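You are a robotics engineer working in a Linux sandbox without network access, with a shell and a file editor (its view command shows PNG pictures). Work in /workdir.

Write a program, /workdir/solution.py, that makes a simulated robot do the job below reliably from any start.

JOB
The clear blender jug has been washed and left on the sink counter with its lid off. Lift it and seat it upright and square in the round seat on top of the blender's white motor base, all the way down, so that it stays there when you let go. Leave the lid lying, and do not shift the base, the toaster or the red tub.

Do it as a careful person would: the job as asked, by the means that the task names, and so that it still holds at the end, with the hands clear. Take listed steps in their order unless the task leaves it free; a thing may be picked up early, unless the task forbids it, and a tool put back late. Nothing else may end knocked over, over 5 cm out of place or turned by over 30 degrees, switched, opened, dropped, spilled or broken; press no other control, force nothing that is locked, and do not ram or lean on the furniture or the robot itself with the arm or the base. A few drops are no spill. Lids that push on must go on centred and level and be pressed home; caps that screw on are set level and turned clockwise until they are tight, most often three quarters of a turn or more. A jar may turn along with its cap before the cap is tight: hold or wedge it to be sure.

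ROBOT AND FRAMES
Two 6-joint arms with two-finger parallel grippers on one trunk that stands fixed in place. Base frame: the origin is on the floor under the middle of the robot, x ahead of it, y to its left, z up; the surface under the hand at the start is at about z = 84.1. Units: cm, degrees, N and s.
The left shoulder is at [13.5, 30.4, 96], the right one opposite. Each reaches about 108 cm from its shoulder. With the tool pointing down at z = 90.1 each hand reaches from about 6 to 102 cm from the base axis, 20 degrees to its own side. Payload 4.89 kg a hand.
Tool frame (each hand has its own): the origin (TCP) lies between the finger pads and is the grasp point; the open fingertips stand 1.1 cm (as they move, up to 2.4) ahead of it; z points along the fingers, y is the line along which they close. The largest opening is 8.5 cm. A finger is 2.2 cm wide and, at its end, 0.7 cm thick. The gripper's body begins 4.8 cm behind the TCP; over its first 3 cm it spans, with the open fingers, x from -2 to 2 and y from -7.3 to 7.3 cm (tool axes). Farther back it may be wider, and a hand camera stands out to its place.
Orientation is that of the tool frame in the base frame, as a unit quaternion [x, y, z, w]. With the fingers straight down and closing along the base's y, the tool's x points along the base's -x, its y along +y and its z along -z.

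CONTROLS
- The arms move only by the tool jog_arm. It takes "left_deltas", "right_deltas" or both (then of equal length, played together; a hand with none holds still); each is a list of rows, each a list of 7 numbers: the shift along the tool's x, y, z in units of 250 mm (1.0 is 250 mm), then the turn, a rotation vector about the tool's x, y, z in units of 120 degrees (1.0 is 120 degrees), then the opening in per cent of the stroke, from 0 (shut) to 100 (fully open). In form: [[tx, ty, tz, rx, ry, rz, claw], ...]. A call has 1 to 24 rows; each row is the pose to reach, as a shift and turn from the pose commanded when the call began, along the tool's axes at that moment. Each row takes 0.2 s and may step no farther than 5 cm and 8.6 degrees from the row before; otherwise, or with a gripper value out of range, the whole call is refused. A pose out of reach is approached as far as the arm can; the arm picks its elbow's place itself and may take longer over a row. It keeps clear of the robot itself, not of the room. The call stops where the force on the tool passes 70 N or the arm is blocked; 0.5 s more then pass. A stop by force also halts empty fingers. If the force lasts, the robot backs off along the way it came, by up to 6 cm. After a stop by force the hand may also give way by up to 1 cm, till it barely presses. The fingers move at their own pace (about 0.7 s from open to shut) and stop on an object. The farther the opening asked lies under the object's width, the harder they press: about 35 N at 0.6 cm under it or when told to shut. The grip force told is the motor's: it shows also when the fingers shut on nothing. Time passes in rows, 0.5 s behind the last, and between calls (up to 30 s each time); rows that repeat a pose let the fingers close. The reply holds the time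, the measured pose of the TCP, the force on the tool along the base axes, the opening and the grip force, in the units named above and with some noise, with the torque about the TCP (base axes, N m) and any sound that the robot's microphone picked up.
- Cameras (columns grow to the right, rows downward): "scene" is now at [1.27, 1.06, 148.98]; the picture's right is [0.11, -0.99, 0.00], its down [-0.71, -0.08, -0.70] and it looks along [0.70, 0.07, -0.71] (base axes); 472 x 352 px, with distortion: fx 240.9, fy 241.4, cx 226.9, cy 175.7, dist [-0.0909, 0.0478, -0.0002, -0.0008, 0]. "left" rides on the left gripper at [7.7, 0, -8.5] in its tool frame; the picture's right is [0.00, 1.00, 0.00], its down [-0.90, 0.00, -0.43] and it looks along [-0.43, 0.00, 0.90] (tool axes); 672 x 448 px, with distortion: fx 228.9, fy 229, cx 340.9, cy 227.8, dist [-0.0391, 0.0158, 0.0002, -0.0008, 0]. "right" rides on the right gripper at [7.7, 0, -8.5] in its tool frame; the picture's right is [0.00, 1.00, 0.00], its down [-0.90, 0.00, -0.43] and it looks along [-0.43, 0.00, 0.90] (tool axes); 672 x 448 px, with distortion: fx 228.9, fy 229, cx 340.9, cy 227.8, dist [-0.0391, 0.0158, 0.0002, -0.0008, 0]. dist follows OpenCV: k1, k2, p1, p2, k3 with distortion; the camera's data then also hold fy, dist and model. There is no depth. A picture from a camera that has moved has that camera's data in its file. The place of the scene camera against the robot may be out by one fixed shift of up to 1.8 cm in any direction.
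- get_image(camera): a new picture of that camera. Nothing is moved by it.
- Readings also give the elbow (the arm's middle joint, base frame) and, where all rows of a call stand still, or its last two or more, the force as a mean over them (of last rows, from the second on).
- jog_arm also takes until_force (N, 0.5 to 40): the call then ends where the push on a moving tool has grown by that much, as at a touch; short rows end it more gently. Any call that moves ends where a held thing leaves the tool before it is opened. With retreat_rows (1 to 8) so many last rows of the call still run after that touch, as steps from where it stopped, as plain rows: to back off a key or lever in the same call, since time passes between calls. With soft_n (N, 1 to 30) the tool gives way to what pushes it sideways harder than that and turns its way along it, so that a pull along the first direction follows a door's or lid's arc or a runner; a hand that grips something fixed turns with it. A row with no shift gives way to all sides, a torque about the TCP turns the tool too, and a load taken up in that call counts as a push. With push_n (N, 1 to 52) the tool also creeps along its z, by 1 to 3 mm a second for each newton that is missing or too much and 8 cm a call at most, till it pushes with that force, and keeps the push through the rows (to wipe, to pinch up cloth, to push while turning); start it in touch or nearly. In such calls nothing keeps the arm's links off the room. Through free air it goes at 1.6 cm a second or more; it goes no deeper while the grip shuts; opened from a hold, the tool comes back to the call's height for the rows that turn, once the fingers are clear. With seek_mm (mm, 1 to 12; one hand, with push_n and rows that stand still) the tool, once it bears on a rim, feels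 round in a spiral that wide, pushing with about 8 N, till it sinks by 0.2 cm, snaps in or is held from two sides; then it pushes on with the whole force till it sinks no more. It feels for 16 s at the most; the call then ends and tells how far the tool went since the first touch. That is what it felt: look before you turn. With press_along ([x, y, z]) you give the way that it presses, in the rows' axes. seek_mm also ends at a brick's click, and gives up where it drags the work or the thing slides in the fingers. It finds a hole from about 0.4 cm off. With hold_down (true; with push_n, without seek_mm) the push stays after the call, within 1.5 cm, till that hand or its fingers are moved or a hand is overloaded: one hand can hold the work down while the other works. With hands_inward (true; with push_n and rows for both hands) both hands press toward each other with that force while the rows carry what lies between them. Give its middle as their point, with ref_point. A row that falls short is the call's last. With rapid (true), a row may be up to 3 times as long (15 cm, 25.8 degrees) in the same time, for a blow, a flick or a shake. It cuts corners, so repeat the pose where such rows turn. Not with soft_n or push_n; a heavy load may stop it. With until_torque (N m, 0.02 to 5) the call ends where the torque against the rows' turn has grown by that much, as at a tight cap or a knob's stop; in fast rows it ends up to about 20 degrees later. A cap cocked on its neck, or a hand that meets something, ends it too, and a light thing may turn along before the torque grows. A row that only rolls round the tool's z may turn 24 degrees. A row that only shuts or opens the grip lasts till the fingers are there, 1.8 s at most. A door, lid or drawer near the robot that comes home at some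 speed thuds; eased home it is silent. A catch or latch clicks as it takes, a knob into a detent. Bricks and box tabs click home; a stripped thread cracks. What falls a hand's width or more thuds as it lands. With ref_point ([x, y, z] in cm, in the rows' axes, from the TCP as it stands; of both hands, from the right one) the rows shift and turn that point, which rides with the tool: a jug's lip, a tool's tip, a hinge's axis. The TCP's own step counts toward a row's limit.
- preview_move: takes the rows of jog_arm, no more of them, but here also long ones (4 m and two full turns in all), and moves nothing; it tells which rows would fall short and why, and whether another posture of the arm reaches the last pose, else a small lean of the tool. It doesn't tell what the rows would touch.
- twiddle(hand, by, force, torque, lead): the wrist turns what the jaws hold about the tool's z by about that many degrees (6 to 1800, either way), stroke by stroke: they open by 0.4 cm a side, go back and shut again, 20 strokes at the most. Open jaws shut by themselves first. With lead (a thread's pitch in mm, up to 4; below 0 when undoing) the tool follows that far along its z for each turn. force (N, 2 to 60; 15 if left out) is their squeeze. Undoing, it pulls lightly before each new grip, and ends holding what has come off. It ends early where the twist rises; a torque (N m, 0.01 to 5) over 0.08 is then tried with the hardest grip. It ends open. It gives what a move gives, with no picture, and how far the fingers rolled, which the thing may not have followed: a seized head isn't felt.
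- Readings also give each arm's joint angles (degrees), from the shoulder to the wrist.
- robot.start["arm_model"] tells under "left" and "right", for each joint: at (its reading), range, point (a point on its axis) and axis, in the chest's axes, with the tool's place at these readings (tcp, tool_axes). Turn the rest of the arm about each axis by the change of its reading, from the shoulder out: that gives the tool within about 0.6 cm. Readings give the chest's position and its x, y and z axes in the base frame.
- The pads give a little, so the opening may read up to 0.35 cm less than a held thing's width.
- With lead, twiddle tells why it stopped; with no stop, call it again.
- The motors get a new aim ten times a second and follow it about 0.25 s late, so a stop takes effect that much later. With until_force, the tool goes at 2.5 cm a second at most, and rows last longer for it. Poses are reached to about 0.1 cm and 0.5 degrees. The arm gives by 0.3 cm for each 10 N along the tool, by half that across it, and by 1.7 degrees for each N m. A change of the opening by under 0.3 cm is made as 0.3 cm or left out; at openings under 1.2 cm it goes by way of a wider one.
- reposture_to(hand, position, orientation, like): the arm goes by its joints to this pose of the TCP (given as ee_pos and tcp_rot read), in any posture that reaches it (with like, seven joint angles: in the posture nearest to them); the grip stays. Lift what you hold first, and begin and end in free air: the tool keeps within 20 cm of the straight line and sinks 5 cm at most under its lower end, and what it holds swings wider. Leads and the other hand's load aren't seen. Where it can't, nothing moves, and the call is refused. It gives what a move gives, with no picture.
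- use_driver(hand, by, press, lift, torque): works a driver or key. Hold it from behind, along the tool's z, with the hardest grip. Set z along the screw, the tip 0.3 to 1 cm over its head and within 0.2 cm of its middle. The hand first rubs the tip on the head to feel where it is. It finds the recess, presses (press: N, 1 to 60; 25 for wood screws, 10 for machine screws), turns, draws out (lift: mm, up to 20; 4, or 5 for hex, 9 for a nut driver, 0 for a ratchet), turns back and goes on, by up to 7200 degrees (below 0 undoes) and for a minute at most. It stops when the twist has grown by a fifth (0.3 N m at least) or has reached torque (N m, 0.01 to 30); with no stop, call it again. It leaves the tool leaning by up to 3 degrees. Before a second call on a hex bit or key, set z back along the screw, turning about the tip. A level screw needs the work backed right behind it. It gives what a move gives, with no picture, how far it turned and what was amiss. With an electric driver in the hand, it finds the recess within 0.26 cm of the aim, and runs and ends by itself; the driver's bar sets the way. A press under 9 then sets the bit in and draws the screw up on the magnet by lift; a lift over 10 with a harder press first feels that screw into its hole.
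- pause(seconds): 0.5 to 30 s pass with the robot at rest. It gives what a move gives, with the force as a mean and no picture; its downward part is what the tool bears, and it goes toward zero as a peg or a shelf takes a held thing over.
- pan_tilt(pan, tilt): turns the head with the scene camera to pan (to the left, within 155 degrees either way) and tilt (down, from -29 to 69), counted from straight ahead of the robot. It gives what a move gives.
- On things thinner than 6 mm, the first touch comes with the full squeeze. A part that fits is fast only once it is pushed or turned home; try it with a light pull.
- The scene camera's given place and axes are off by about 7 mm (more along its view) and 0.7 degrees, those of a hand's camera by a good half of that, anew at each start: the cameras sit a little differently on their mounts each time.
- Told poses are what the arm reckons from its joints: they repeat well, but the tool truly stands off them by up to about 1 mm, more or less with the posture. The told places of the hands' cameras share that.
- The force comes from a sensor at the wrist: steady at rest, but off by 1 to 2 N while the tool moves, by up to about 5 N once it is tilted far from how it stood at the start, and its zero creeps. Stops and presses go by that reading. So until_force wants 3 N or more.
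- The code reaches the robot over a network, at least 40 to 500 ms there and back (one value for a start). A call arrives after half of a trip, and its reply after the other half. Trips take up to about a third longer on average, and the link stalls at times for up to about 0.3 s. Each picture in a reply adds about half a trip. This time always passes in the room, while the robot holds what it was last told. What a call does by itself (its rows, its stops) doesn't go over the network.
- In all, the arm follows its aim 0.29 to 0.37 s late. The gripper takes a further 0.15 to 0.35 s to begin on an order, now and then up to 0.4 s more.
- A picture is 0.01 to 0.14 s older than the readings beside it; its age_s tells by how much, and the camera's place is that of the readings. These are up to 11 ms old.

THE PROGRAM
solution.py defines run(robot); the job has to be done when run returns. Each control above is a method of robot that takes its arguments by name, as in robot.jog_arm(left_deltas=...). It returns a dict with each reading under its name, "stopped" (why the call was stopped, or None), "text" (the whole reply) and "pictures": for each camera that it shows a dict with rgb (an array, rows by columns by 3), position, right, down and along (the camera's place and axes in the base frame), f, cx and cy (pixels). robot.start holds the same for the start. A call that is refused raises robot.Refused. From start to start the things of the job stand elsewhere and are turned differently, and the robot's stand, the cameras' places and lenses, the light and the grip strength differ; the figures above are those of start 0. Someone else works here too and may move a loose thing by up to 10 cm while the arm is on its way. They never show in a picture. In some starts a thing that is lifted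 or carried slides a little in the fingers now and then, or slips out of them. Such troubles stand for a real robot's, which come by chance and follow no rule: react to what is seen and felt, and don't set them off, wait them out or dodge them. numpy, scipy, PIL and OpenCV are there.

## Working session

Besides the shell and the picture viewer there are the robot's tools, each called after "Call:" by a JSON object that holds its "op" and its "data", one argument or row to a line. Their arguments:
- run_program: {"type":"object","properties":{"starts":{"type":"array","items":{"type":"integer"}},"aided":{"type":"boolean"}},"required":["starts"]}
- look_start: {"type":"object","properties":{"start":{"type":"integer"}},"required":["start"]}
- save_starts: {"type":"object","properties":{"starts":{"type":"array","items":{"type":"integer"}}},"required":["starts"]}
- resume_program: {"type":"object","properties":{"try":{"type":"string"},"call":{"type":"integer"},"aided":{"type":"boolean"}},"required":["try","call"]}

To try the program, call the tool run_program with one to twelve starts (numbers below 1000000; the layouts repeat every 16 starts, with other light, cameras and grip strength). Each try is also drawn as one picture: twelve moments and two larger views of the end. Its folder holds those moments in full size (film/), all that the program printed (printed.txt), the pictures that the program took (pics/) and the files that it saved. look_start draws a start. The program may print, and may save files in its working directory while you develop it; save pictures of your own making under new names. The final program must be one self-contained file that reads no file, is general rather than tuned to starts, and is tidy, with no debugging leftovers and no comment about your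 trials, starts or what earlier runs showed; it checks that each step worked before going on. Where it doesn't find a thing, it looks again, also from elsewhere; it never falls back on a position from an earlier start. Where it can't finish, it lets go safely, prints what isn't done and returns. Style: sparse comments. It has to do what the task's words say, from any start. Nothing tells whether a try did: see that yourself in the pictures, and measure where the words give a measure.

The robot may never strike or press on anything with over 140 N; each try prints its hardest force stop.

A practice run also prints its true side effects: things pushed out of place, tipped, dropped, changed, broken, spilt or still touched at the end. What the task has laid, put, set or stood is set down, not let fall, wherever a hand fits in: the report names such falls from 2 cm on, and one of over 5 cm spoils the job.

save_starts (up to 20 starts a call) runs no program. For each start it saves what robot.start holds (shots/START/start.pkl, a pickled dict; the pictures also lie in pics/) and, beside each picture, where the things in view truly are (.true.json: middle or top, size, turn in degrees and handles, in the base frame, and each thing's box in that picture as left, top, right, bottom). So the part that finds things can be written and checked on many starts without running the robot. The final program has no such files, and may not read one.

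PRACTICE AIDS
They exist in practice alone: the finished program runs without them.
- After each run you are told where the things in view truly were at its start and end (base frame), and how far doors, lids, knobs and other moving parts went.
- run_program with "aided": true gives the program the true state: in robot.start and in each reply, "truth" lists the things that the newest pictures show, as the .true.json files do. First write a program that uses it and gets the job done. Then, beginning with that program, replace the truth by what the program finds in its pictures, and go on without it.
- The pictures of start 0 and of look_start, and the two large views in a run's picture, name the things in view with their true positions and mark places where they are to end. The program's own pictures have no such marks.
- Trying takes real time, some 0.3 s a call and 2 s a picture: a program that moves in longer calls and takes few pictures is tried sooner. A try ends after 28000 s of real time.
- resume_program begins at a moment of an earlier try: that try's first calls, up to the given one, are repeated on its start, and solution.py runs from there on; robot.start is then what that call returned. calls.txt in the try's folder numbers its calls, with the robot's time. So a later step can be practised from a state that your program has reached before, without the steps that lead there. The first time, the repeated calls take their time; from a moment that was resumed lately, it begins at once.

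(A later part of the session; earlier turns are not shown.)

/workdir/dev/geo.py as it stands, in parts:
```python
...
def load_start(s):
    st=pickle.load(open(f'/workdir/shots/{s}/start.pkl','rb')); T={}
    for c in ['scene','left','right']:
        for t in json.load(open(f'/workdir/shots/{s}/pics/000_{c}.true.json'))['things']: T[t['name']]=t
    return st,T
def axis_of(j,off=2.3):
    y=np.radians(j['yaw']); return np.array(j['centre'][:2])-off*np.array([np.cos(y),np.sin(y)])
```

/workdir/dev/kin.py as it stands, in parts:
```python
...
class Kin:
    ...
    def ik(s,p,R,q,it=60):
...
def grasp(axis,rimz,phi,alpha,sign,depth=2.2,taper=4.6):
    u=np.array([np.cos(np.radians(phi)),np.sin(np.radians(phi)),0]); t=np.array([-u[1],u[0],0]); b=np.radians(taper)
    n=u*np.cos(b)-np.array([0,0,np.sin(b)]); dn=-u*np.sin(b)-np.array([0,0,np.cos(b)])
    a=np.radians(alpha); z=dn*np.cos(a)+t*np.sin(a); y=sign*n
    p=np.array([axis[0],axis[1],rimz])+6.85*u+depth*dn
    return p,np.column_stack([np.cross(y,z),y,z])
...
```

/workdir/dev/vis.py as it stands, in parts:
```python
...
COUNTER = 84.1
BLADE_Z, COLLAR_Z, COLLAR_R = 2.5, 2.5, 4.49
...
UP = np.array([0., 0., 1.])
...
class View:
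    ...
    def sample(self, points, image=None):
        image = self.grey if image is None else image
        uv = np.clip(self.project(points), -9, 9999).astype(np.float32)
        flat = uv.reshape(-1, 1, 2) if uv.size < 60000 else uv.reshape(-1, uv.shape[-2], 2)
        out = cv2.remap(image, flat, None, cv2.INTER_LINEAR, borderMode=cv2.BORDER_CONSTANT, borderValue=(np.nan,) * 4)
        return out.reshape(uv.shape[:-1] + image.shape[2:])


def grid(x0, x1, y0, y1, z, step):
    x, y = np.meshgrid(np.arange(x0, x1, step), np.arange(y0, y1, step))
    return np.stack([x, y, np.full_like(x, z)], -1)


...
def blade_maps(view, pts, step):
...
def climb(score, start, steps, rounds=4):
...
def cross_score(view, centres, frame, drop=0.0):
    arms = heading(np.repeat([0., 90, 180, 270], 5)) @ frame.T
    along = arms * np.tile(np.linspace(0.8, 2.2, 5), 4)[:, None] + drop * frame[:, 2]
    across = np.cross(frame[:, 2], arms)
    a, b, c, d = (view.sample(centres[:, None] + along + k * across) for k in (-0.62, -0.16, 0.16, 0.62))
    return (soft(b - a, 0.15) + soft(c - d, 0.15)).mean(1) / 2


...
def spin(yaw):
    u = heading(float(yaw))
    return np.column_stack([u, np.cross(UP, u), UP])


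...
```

View /workdir/dev/m.png

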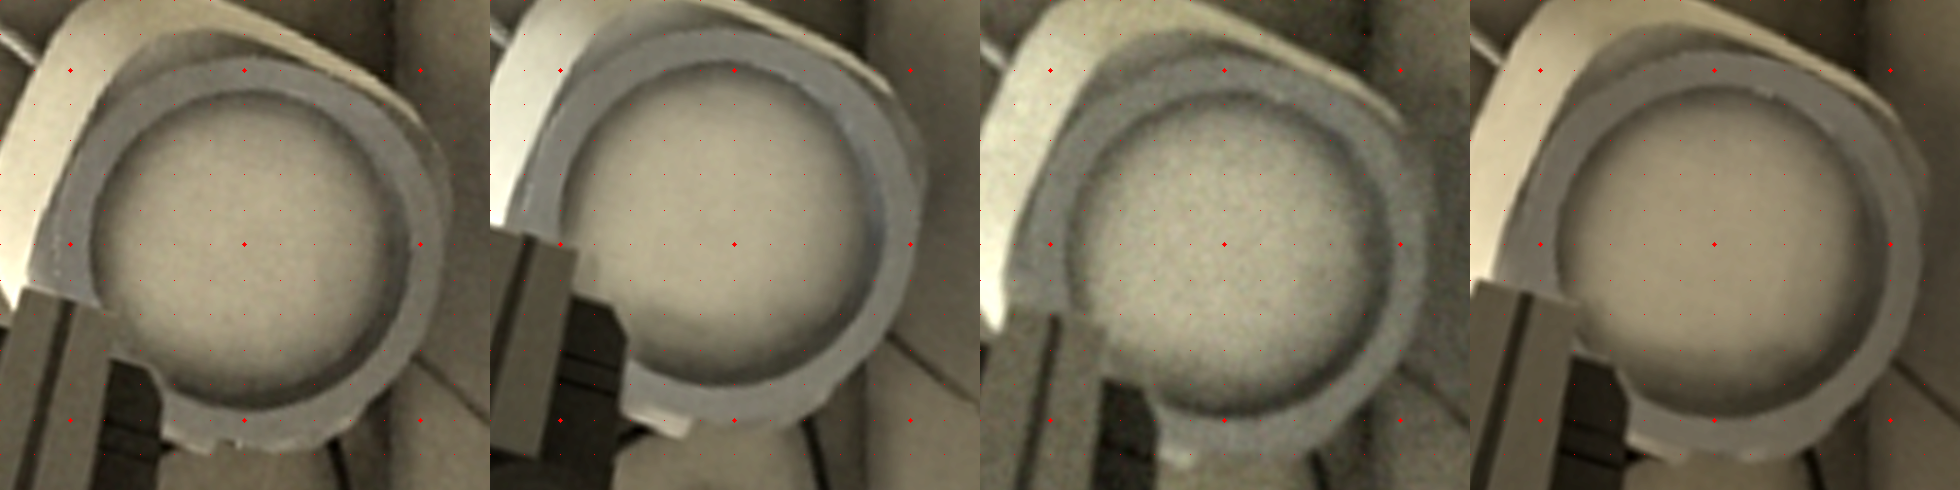

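```bash
cd /workdir; cat > dev/t4.py <<'E'
import sys; sys.path.insert(0,'dev')
from kin import *
st=pickle.load(open('shots/0/start.pkl','rb')); K=Kin(st,'left')
print('elbow y / wrist y (wall 61), dz 0,13,20')
for c in [(36,10),(28,10),(28,0),(27,18),(27,23),(35,22),(42,18)]:
    print(c)
    q=K.q0
    for phi in [300,270,240,210,180,150,120]:
        out=f'   {phi}'
        for dz in [0,13,20]:
            p,R=grasp(c,105.6+dz,phi,-20,-1,2.5)
            q,e,P=K.ik(p,R,q)
            out+=' | e%.1f el(%3.0f,%3.0f) w%3.0f q1 %3.0f q3 %3.0f q6 %4.0f'%(e,P[2,0],P[2,1],P[3,1],q[0],q[2],q[5])
        print(out)
E
python3 dev/t4.py; python3 - <<'E'
import sys; sys.path.insert(0,'/workdir/dev')
from geo import *
for s in range(56):
    st,T=load_start(s)
    if T['blender seat']['top'][1]<50: print(s,st['left_elbow'],st['left_ee_pos'],end=' ; ')
E
```

```text
elbow y / wrist y (wall 61), dz 0,13,20
(36, 10)
   300 | e0.0 el( 10, 39) w 22 q1  26 q3  98 q6   55 | e0.0 el(  9, 40) w 22 q1  26 q3  80 q6   55 | e0.0 el( 10, 39) w 22 q1  26 q3  68 q6   55
   270 | e0.0 el( 11, 38) w 17 q1  33 q3  94 q6   32 | e0.0 el( 10, 38) w 17 q1  33 q3  77 q6   32 | e0.0 el( 12, 38) w 17 q1  33 q3  64 q6   32
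   240 | e0.0 el( 10, 38) w 14 q1  39 q3  96 q6   10 | e0.0 el(  9, 39) w 14 q1  39 q3  78 q6   10 | e0.0 el( 10, 38) w 14 q1  39 q3  65 q6   10
   210 | e0.0 el(  7, 40) w 14 q1  43 q3 102 q6  -15 | e0.0 el(  6, 41) w 14 q1  43 q3  84 q6  -15 | e0.0 el(  7, 40) w 14 q1  43 q3  72 q6  -15
   180 | e0.0 el(  3, 44) w 18 q1  45 q3 111 q6  -43 | e0.0 el(  2, 45) w 18 q1  45 q3  93 q6  -43 | e0.0 el(  3, 44) w 18 q1  45 q3  82 q6  -43
   150 | e0.0 el( -2, 48) w 23 q1  42 q3 121 q6  -77 | e0.0 el( -3, 50) w 23 q1  42 q3 103 q6  -77 | e0.0 el( -3, 49) w 23 q1  42 q3  92 q6  -77
   120 | e0.0 el( -7, 50) w 29 q1  34 q3 129 q6 -117 | e0.0 el( -9, 51) w 29 q1  34 q3 112 q6 -117 | e0.0 el( -8, 51) w 29 q1  34 q3 101 q6 -117
(28, 10)
   300 | e0.0 el(  5, 42) w 23 q1  30 q3 106 q6   59 | e0.0 el(  4, 42) w 23 q1  30 q3  89 q6   59 | e0.0 el(  5, 42) w 23 q1  30 q3  77 q6   59
   270 | e0.0 el(  7, 41) w 17 q1  38 q3 102 q6   37 | e0.0 el(  6, 41) w 17 q1  38 q3  85 q6   37 | e0.0 el(  7, 41) w 17 q1  38 q3  72 q6   37
   240 | e0.0 el(  6, 41) w 14 q1  45 q3 102 q6   15 | e0.0 el(  5, 42) w 14 q1  45 q3  85 q6   15 | e0.0 el(  6, 41) w 14 q1  45 q3  72 q6   15
   210 | e0.0 el(  4, 43) w 14 q1  50 q3 107 q6   -8 | e0.0 el(  3, 44) w 14 q1  50 q3  89 q6   -8 | e0.0 el(  4, 43) w 14 q1  50 q3  77 q6   -8
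   180 | e0.0 el(  1, 47) w 17 q1  53 q3 114 q6  -34 | e0.0 el(  0, 48) w 17 q1  53 q3  96 q6  -34 | e0.0 el(  1, 47) w 17 q1  53 q3  85 q6  -34
   150 | e0.0 el( -3, 53) w 23 q1  52 q3 124 q6  -67 | e0.0 el( -4, 53) w 23 q1  52 q3 105 q6  -67 | e0.0 el( -3, 52) w 23 q1  52 q3  94 q6  -67
   120 | e0.0 el( -9, 56) w 29 q1  44 q3 132 q6 -107 | e0.0 el(-10, 56) w 29 q1  44 q3 114 q6 -107 | e0.0 el( -9, 55) w 29 q1  44 q3 102 q6 -107
(28, 0)
   300 | e0.0 el( 11, 37) w 13 q1  40 q3  96 q6   69 | e0.0 el( 10, 38) w 13 q1  40 q3  78 q6   69 | e0.0 el( 11, 37) w 13 q1  40 q3  66 q6   69
   270 | e0.0 el( 12, 35) w  7 q1  46 q3  90 q6   45 | e0.0 el( 12, 35) w  7 q1  46 q3  72 q6   45 | e0.0 el( 13, 34) w  7 q1  46 q3  59 q6   45
   240 | e0.0 el( 11, 34) w  4 q1  52 q3  89 q6   22 | e0.0 el( 11, 34) w  4 q1  52 q3  71 q6   22 | e0.0 el( 12, 33) w  4 q1  52 q3  57 q6   22
   210 | e0.0 el(  9, 35) w  3 q1  57 q3  93 q6   -1 | e0.0 el(  9, 36) w  3 q1  57 q3  75 q6   -1 | e0.0 el( 10, 35) w  3 q1  57 q3  62 q6   -1
   180 | e0.0 el(  7, 39) w  6 q1  60 q3 101 q6  -27 | e0.0 el(  6, 40) w  6 q1  60 q3  83 q6  -27 | e0.0 el(  7, 39) w  6 q1  60 q3  71 q6  -27
   150 | e0.0 el(  4, 44) w 12 q1  60 q3 111 q6  -58 | e0.0 el(  3, 46) w 12 q1  60 q3  94 q6  -58 | e0.0 el(  3, 45) w 12 q1  60 q3  83 q6  -58
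   120 | e0.0 el(  0, 49) w 19 q1  55 q3 121 q6  -95 | e0.0 el( -1, 51) w 19 q1  55 q3 104 q6  -95 | e0.0 el( -1, 50) w 19 q1  55 q3  93 q6  -95
(27, 18)
   300 | e0.0 el( -1, 44) w 30 q1  22 q3 114 q6   51 | e0.0 el( -2, 44) w 30 q1  22 q3  96 q6   51 | e0.0 el( -1, 44) w 30 q1  22 q3  84 q6   51
   270 | e0.0 el(  0, 44) w 25 q1  30 q3 111 q6   30 | e0.0 el( -0, 45) w 25 q1  30 q3  93 q6   30 | e0.0 el(  1, 44) w 25 q1  30 q3  81 q6   30
   240 | e0.0 el(  0, 46) w 22 q1  38 q3 112 q6    9 | e0.0 el( -1, 46) w 22 q1  38 q3  94 q6    9 | e0.0 el(  1, 45) w 22 q1  38 q3  82 q6    9
   210 | e0.0 el( -2, 49) w 22 q1  44 q3 117 q6  -14 | e0.0 el( -3, 49) w 22 q1  44 q3  98 q6  -14 | e0.0 el( -2, 48) w 22 q1  44 q3  86 q6  -14
   180 | e0.0 el( -6, 53) w 26 q1  46 q3 124 q6  -41 | e0.0 el( -6, 53) w 26 q1  46 q3 105 q6  -41 | e0.0 el( -5, 52) w 26 q1  46 q3  93 q6  -41
   150 | e0.0 el(-12, 57) w 31 q1  43 q3 132 q6  -77 | e0.0 el(-12, 57) w 31 q1  43 q3 113 q6  -77 | e0.0 el(-10, 56) w 31 q1  43 q3 101 q6  -77
   120 | e0.0 el(-21, 56) w 37 q1  29 q3 139 q6 -122 | e0.0 el(-20, 56) w 37 q1  29 q3 119 q6 -122 | e0.0 el(-18, 55) w 37 q1  29 q3 108 q6 -122
(27, 23)
   300 | e0.0 el( -5, 44) w 34 q1  14 q3 117 q6   44 | e0.0 el( -5, 44) w 34 q1  14 q3  99 q6   44 | e0.0 el( -4, 44) w 34 q1  14 q3  87 q6   44
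   270 | e0.0 el( -3, 45) w 30 q1  24 q3 115 q6   24 | e0.0 el( -4, 46) w 30 q1  24 q3  97 q6   24 | e0.0 el( -2, 45) w 30 q1  24 q3  85 q6   24
   240 | e0.0 el( -4, 47) w 27 q1  32 q3 117 q6    3 | e0.0 el( -4, 48) w 27 q1  32 q3  98 q6    3 | e0.0 el( -3, 47) w 27 q1  32 q3  86 q6    3
   210 | e0.0 el( -7, 51) w 27 q1  37 q3 122 q6  -20 | e0.0 el( -7, 51) w 27 q1  37 q3 103 q6  -20 | e0.0 el( -6, 50) w 27 q1  37 q3  91 q6  -20
   180 | e0.0 el(-12, 55) w 31 q1  39 q3 128 q6  -49 | e0.0 el(-11, 55) w 31 q1  39 q3 109 q6  -49 | e0.0 el(-10, 54) w 31 q1  39 q3  97 q6  -49
   150 | e0.0 el(-19, 57) w 36 q1  32 q3 136 q6  -87 | e0.0 el(-18, 56) w 36 q1  32 q3 116 q6  -87 | e0.0 el(-16, 55) w 36 q1  32 q3 104 q6  -87
   120 | e0.0 el(-29, 49) w 41 q1  12 q3 142 q6 -139 | e0.0 el(-27, 48) w 41 q1  12 q3 122 q6 -139 | e0.0 el(-25, 48) w 41 q1  12 q3 110 q6 -139
(35, 22)
   300 | e0.0 el(  3, 42) w 33 q1  13 q3 108 q6   42 | e0.0 el(  2, 42) w 33 q1  13 q3  90 q6   42 | e0.0 el(  3, 42) w 33 q1  13 q3  78 q6   42
   270 | e0.0 el(  3, 42) w 29 q1  21 q3 107 q6   21 | e0.0 el(  3, 43) w 29 q1  21 q3  89 q6   21 | e0.0 el(  4, 42) w 29 q1  21 q3  77 q6   21
   240 | e0.0 el(  1, 44) w 26 q1  27 q3 110 q6   -1 | e0.0 el(  1, 44) w 26 q1  27 q3  92 q6   -1 | e0.0 el(  2, 43) w 26 q1  27 q3  80 q6   -1
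   210 | e0.0 el( -2, 46) w 26 q1  31 q3 116 q6  -26 | e0.0 el( -3, 47) w 26 q1  31 q3  98 q6  -26 | e0.0 el( -2, 46) w 26 q1  31 q3  86 q6  -26
   180 | e0.0 el( -8, 50) w 30 q1  31 q3 124 q6  -57 | e0.0 el( -8, 50) w 30 q1  31 q3 106 q6  -57 | e0.0 el( -7, 49) w 30 q1  31 q3  94 q6  -57
   150 | e0.0 el(-15, 51) w 35 q1  25 q3 133 q6  -95 | e0.0 el(-15, 51) w 35 q1  25 q3 114 q6  -95 | e0.0 el(-14, 50) w 35 q1  25 q3 103 q6  -95
   120 | e0.0 el(-22, 46) w 39 q1  10 q3 139 q6 -140 | e0.0 el(-21, 46) w 39 q1  10 q3 120 q6 -140 | e0.0 el(-20, 46) w 39 q1  10 q3 108 q6 -140
(42, 18)
   300 | e0.0 el( 11, 40) w 30 q1  16 q3  97 q6   45 | e0.0 el( 10, 40) w 30 q1  16 q3  79 q6   45 | e0.0 el( 11, 40) w 30 q1  16 q3  66 q6   45
   270 | e0.0 el( 11, 39) w 25 q1  22 q3  95 q6   22 | e0.0 el( 10, 40) w 25 q1  22 q3  78 q6   22 | e0.0 el( 12, 39) w 25 q1  22 q3  65 q6   22
   240 | e0.0 el(  9, 40) w 22 q1  28 q3  99 q6   -1 | e0.0 el(  8, 40) w 22 q1  28 q3  81 q6   -1 | e0.0 el(  9, 40) w 22 q1  28 q3  69 q6   -1
   210 | e0.0 el(  5, 42) w 22 q1  31 q3 106 q6  -26 | e0.0 el(  4, 43) w 22 q1  31 q3  89 q6  -26 | e0.0 el(  5, 42) w 22 q1  31 q3  77 q6  -26
   180 | e0.0 el( -1, 45) w 26 q1  31 q3 116 q6  -57 | e0.0 el( -2, 46) w 26 q1  31 q3  98 q6  -57 | e0.0 el( -1, 45) w 26 q1  31 q3  87 q6  -57
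   150 | e0.0 el( -6, 47) w 31 q1  26 q3 126 q6  -94 | e0.0 el( -8, 48) w 31 q1  26 q3 108 q6  -94 | e0.0 el( -7, 48) w 31 q1  26 q3  97 q6  -94
   120 | e0.0 el(-11, 46) w 36 q1  16 q3 132 q6 -135 | e0.0 el(-13, 47) w 36 q1  16 q3 114 q6 -135 | e0.0 el(-12, 46) w 36 q1  16 q3 103 q6 -135
0 [-10.78, 30.29, 133.2] [34.29, 44.35, 125.66] ; 4 [-9.1, 35.7, 135.2] [39.3, 39.97, 124.15] ; 10 [-8.8, 35.9, 135.4] [39.44, 39.84, 124.67] ; 12 [-20.2, 35.81, 128.91] [22.38, 31.73, 128.84] ; 15 [-7.2, 36.29, 136.0] [39.28, 40.02, 129.49] ; 16 [-10.2, 34.41, 134.5] [38.13, 41.06, 122.9] ; 20 [-7.7, 37.29, 135.9] [41.08, 38.12, 124.46] ; 26 [-17.41, 26.9, 128.1] [26.94, 39.08, 123.04] ; 28 [-12.02, 31.4, 133.01] [35.84, 43.09, 119.95] ; 31 [-10.9, 29.62, 132.99] [33.79, 44.78, 125.59] ; 32 [-9.9, 35.52, 134.9] [39.45, 39.83, 120.89] ; 36 [-11.29, 33.6, 133.89] [37.85, 41.33, 118.98] ; 42 [-12.31, 26.12, 130.87] [32.02, 46.04, 119.59] ; 44 [-12.01, 31.91, 133.21] [36.33, 42.69, 119.02] ; 47 [-12.29, 28.39, 131.9] [33.58, 44.91, 120.75] ; 48 [-11.01, 33.39, 134.0] [37.47, 41.72, 121.27] ; 52 [-9.82, 33.31, 134.5] [36.67, 42.4, 126.78] ; 
```

```bash
cd /workdir; cat > dev/t5.py <<'E'
import sys,time; sys.path.insert(0,'dev')
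import geo
from vis import *
np.set_printoptions(precision=2,suppress=True,linewidth=200)
acc=[];offs=[];res=[]
for s in range(0,56):
    st,T=geo.load_start(s); j=T['blender jug']; c=geo.axis_of(j); seat=T['blender seat']['top']
    pts=grid(15,85,-45,75,COUNTER+BLADE_Z,.3); d=np.linalg.norm(pts[...,:2]-c,axis=-1)
    tot=0; out=f'{s:2d}'
    for cam in ['scene','left','right']:
        v=View(st['pictures'][cam]); m=blade_maps(v,pts,.3); mm=m.max(0)
        out+=' | %.2f %.2f'%(mm[d<3].max(),mm[d>5].max())
        k=np.ones((15,15) if cam=='scene' else (7,7),np.uint8)
        tot=tot+np.array([cv2.dilate(np.float32(np.maximum(a,0)**2),k) for a in m])
        if cam!='scene' and mm[d<3].max()>.7:
            F=spin(j['yaw']); b,sb=climb(lambda c:cross_score(v,c,F),pts[d<3][mm[d<3].argmax()],[[.1,0,0],[0,.1,0]])
            offs.append((b-np.r_[j['centre'][:2],0])@F)
            r,z=np.meshgrid(np.arange(0,14,.05),np.arange(24,0,-.05))
            P=b+r[...,None]*F[:,0]+(z[...,None]-BLADE_Z)*UP
            if abs((v.eye-b)@F[:,1])>12: acc.append(v.sample(P,v.rgb))
    tot=tot.max(0); res.append((tot[d<3].max(),tot[d>5].max()))
    print(out,' sum %.2f %.2f'%res[-1]) if res[-1][0]<res[-1][1]*1.4 else None
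print(np.mean(offs,0),np.std(offs,0),len(acc))
A=np.array(acc); A-=np.nanmedian(A,axis=(1,2),keepdims=True); A=np.nanmedian(A,0)
ims=[A.mean(2)*600+128,(A[...,1]-A[...,0])*2000+100,(A[...,1]-A[...,2])*2000+100]
ims=[cv2.cvtColor(np.clip(i,0,255).astype(np.uint8),cv2.COLOR_GRAY2BGR) for i in ims]
for im in ims:
    for i in range(14):
        for k in range(24): cv2.circle(im,(i*20,480-k*20),2 if i%5==0 and k%5==0 else 0,(0,0,255),-1)
cv2.imwrite('dev/m.png',cv2.resize(np.hstack(ims),None,fx=1.5,fy=1.5))
E
time python3 dev/t5.py
```

```text
 1 | 0.55 0.62 | 0.53 0.59 | 0.35 0.70  sum 0.61 0.82
17 | 0.69 0.60 | 0.60 0.64 | 0.40 0.71  sum 0.97 0.83
27 | 0.29 0.64 | 0.87 0.63 | 0.42 0.56  sum 1.10 0.85
[-2.14 -0.04 86.6 ] [0.38 0.4  0.  ] 58
real	0m14.126s
user	0m13.643s
sys	0m0.584s
```

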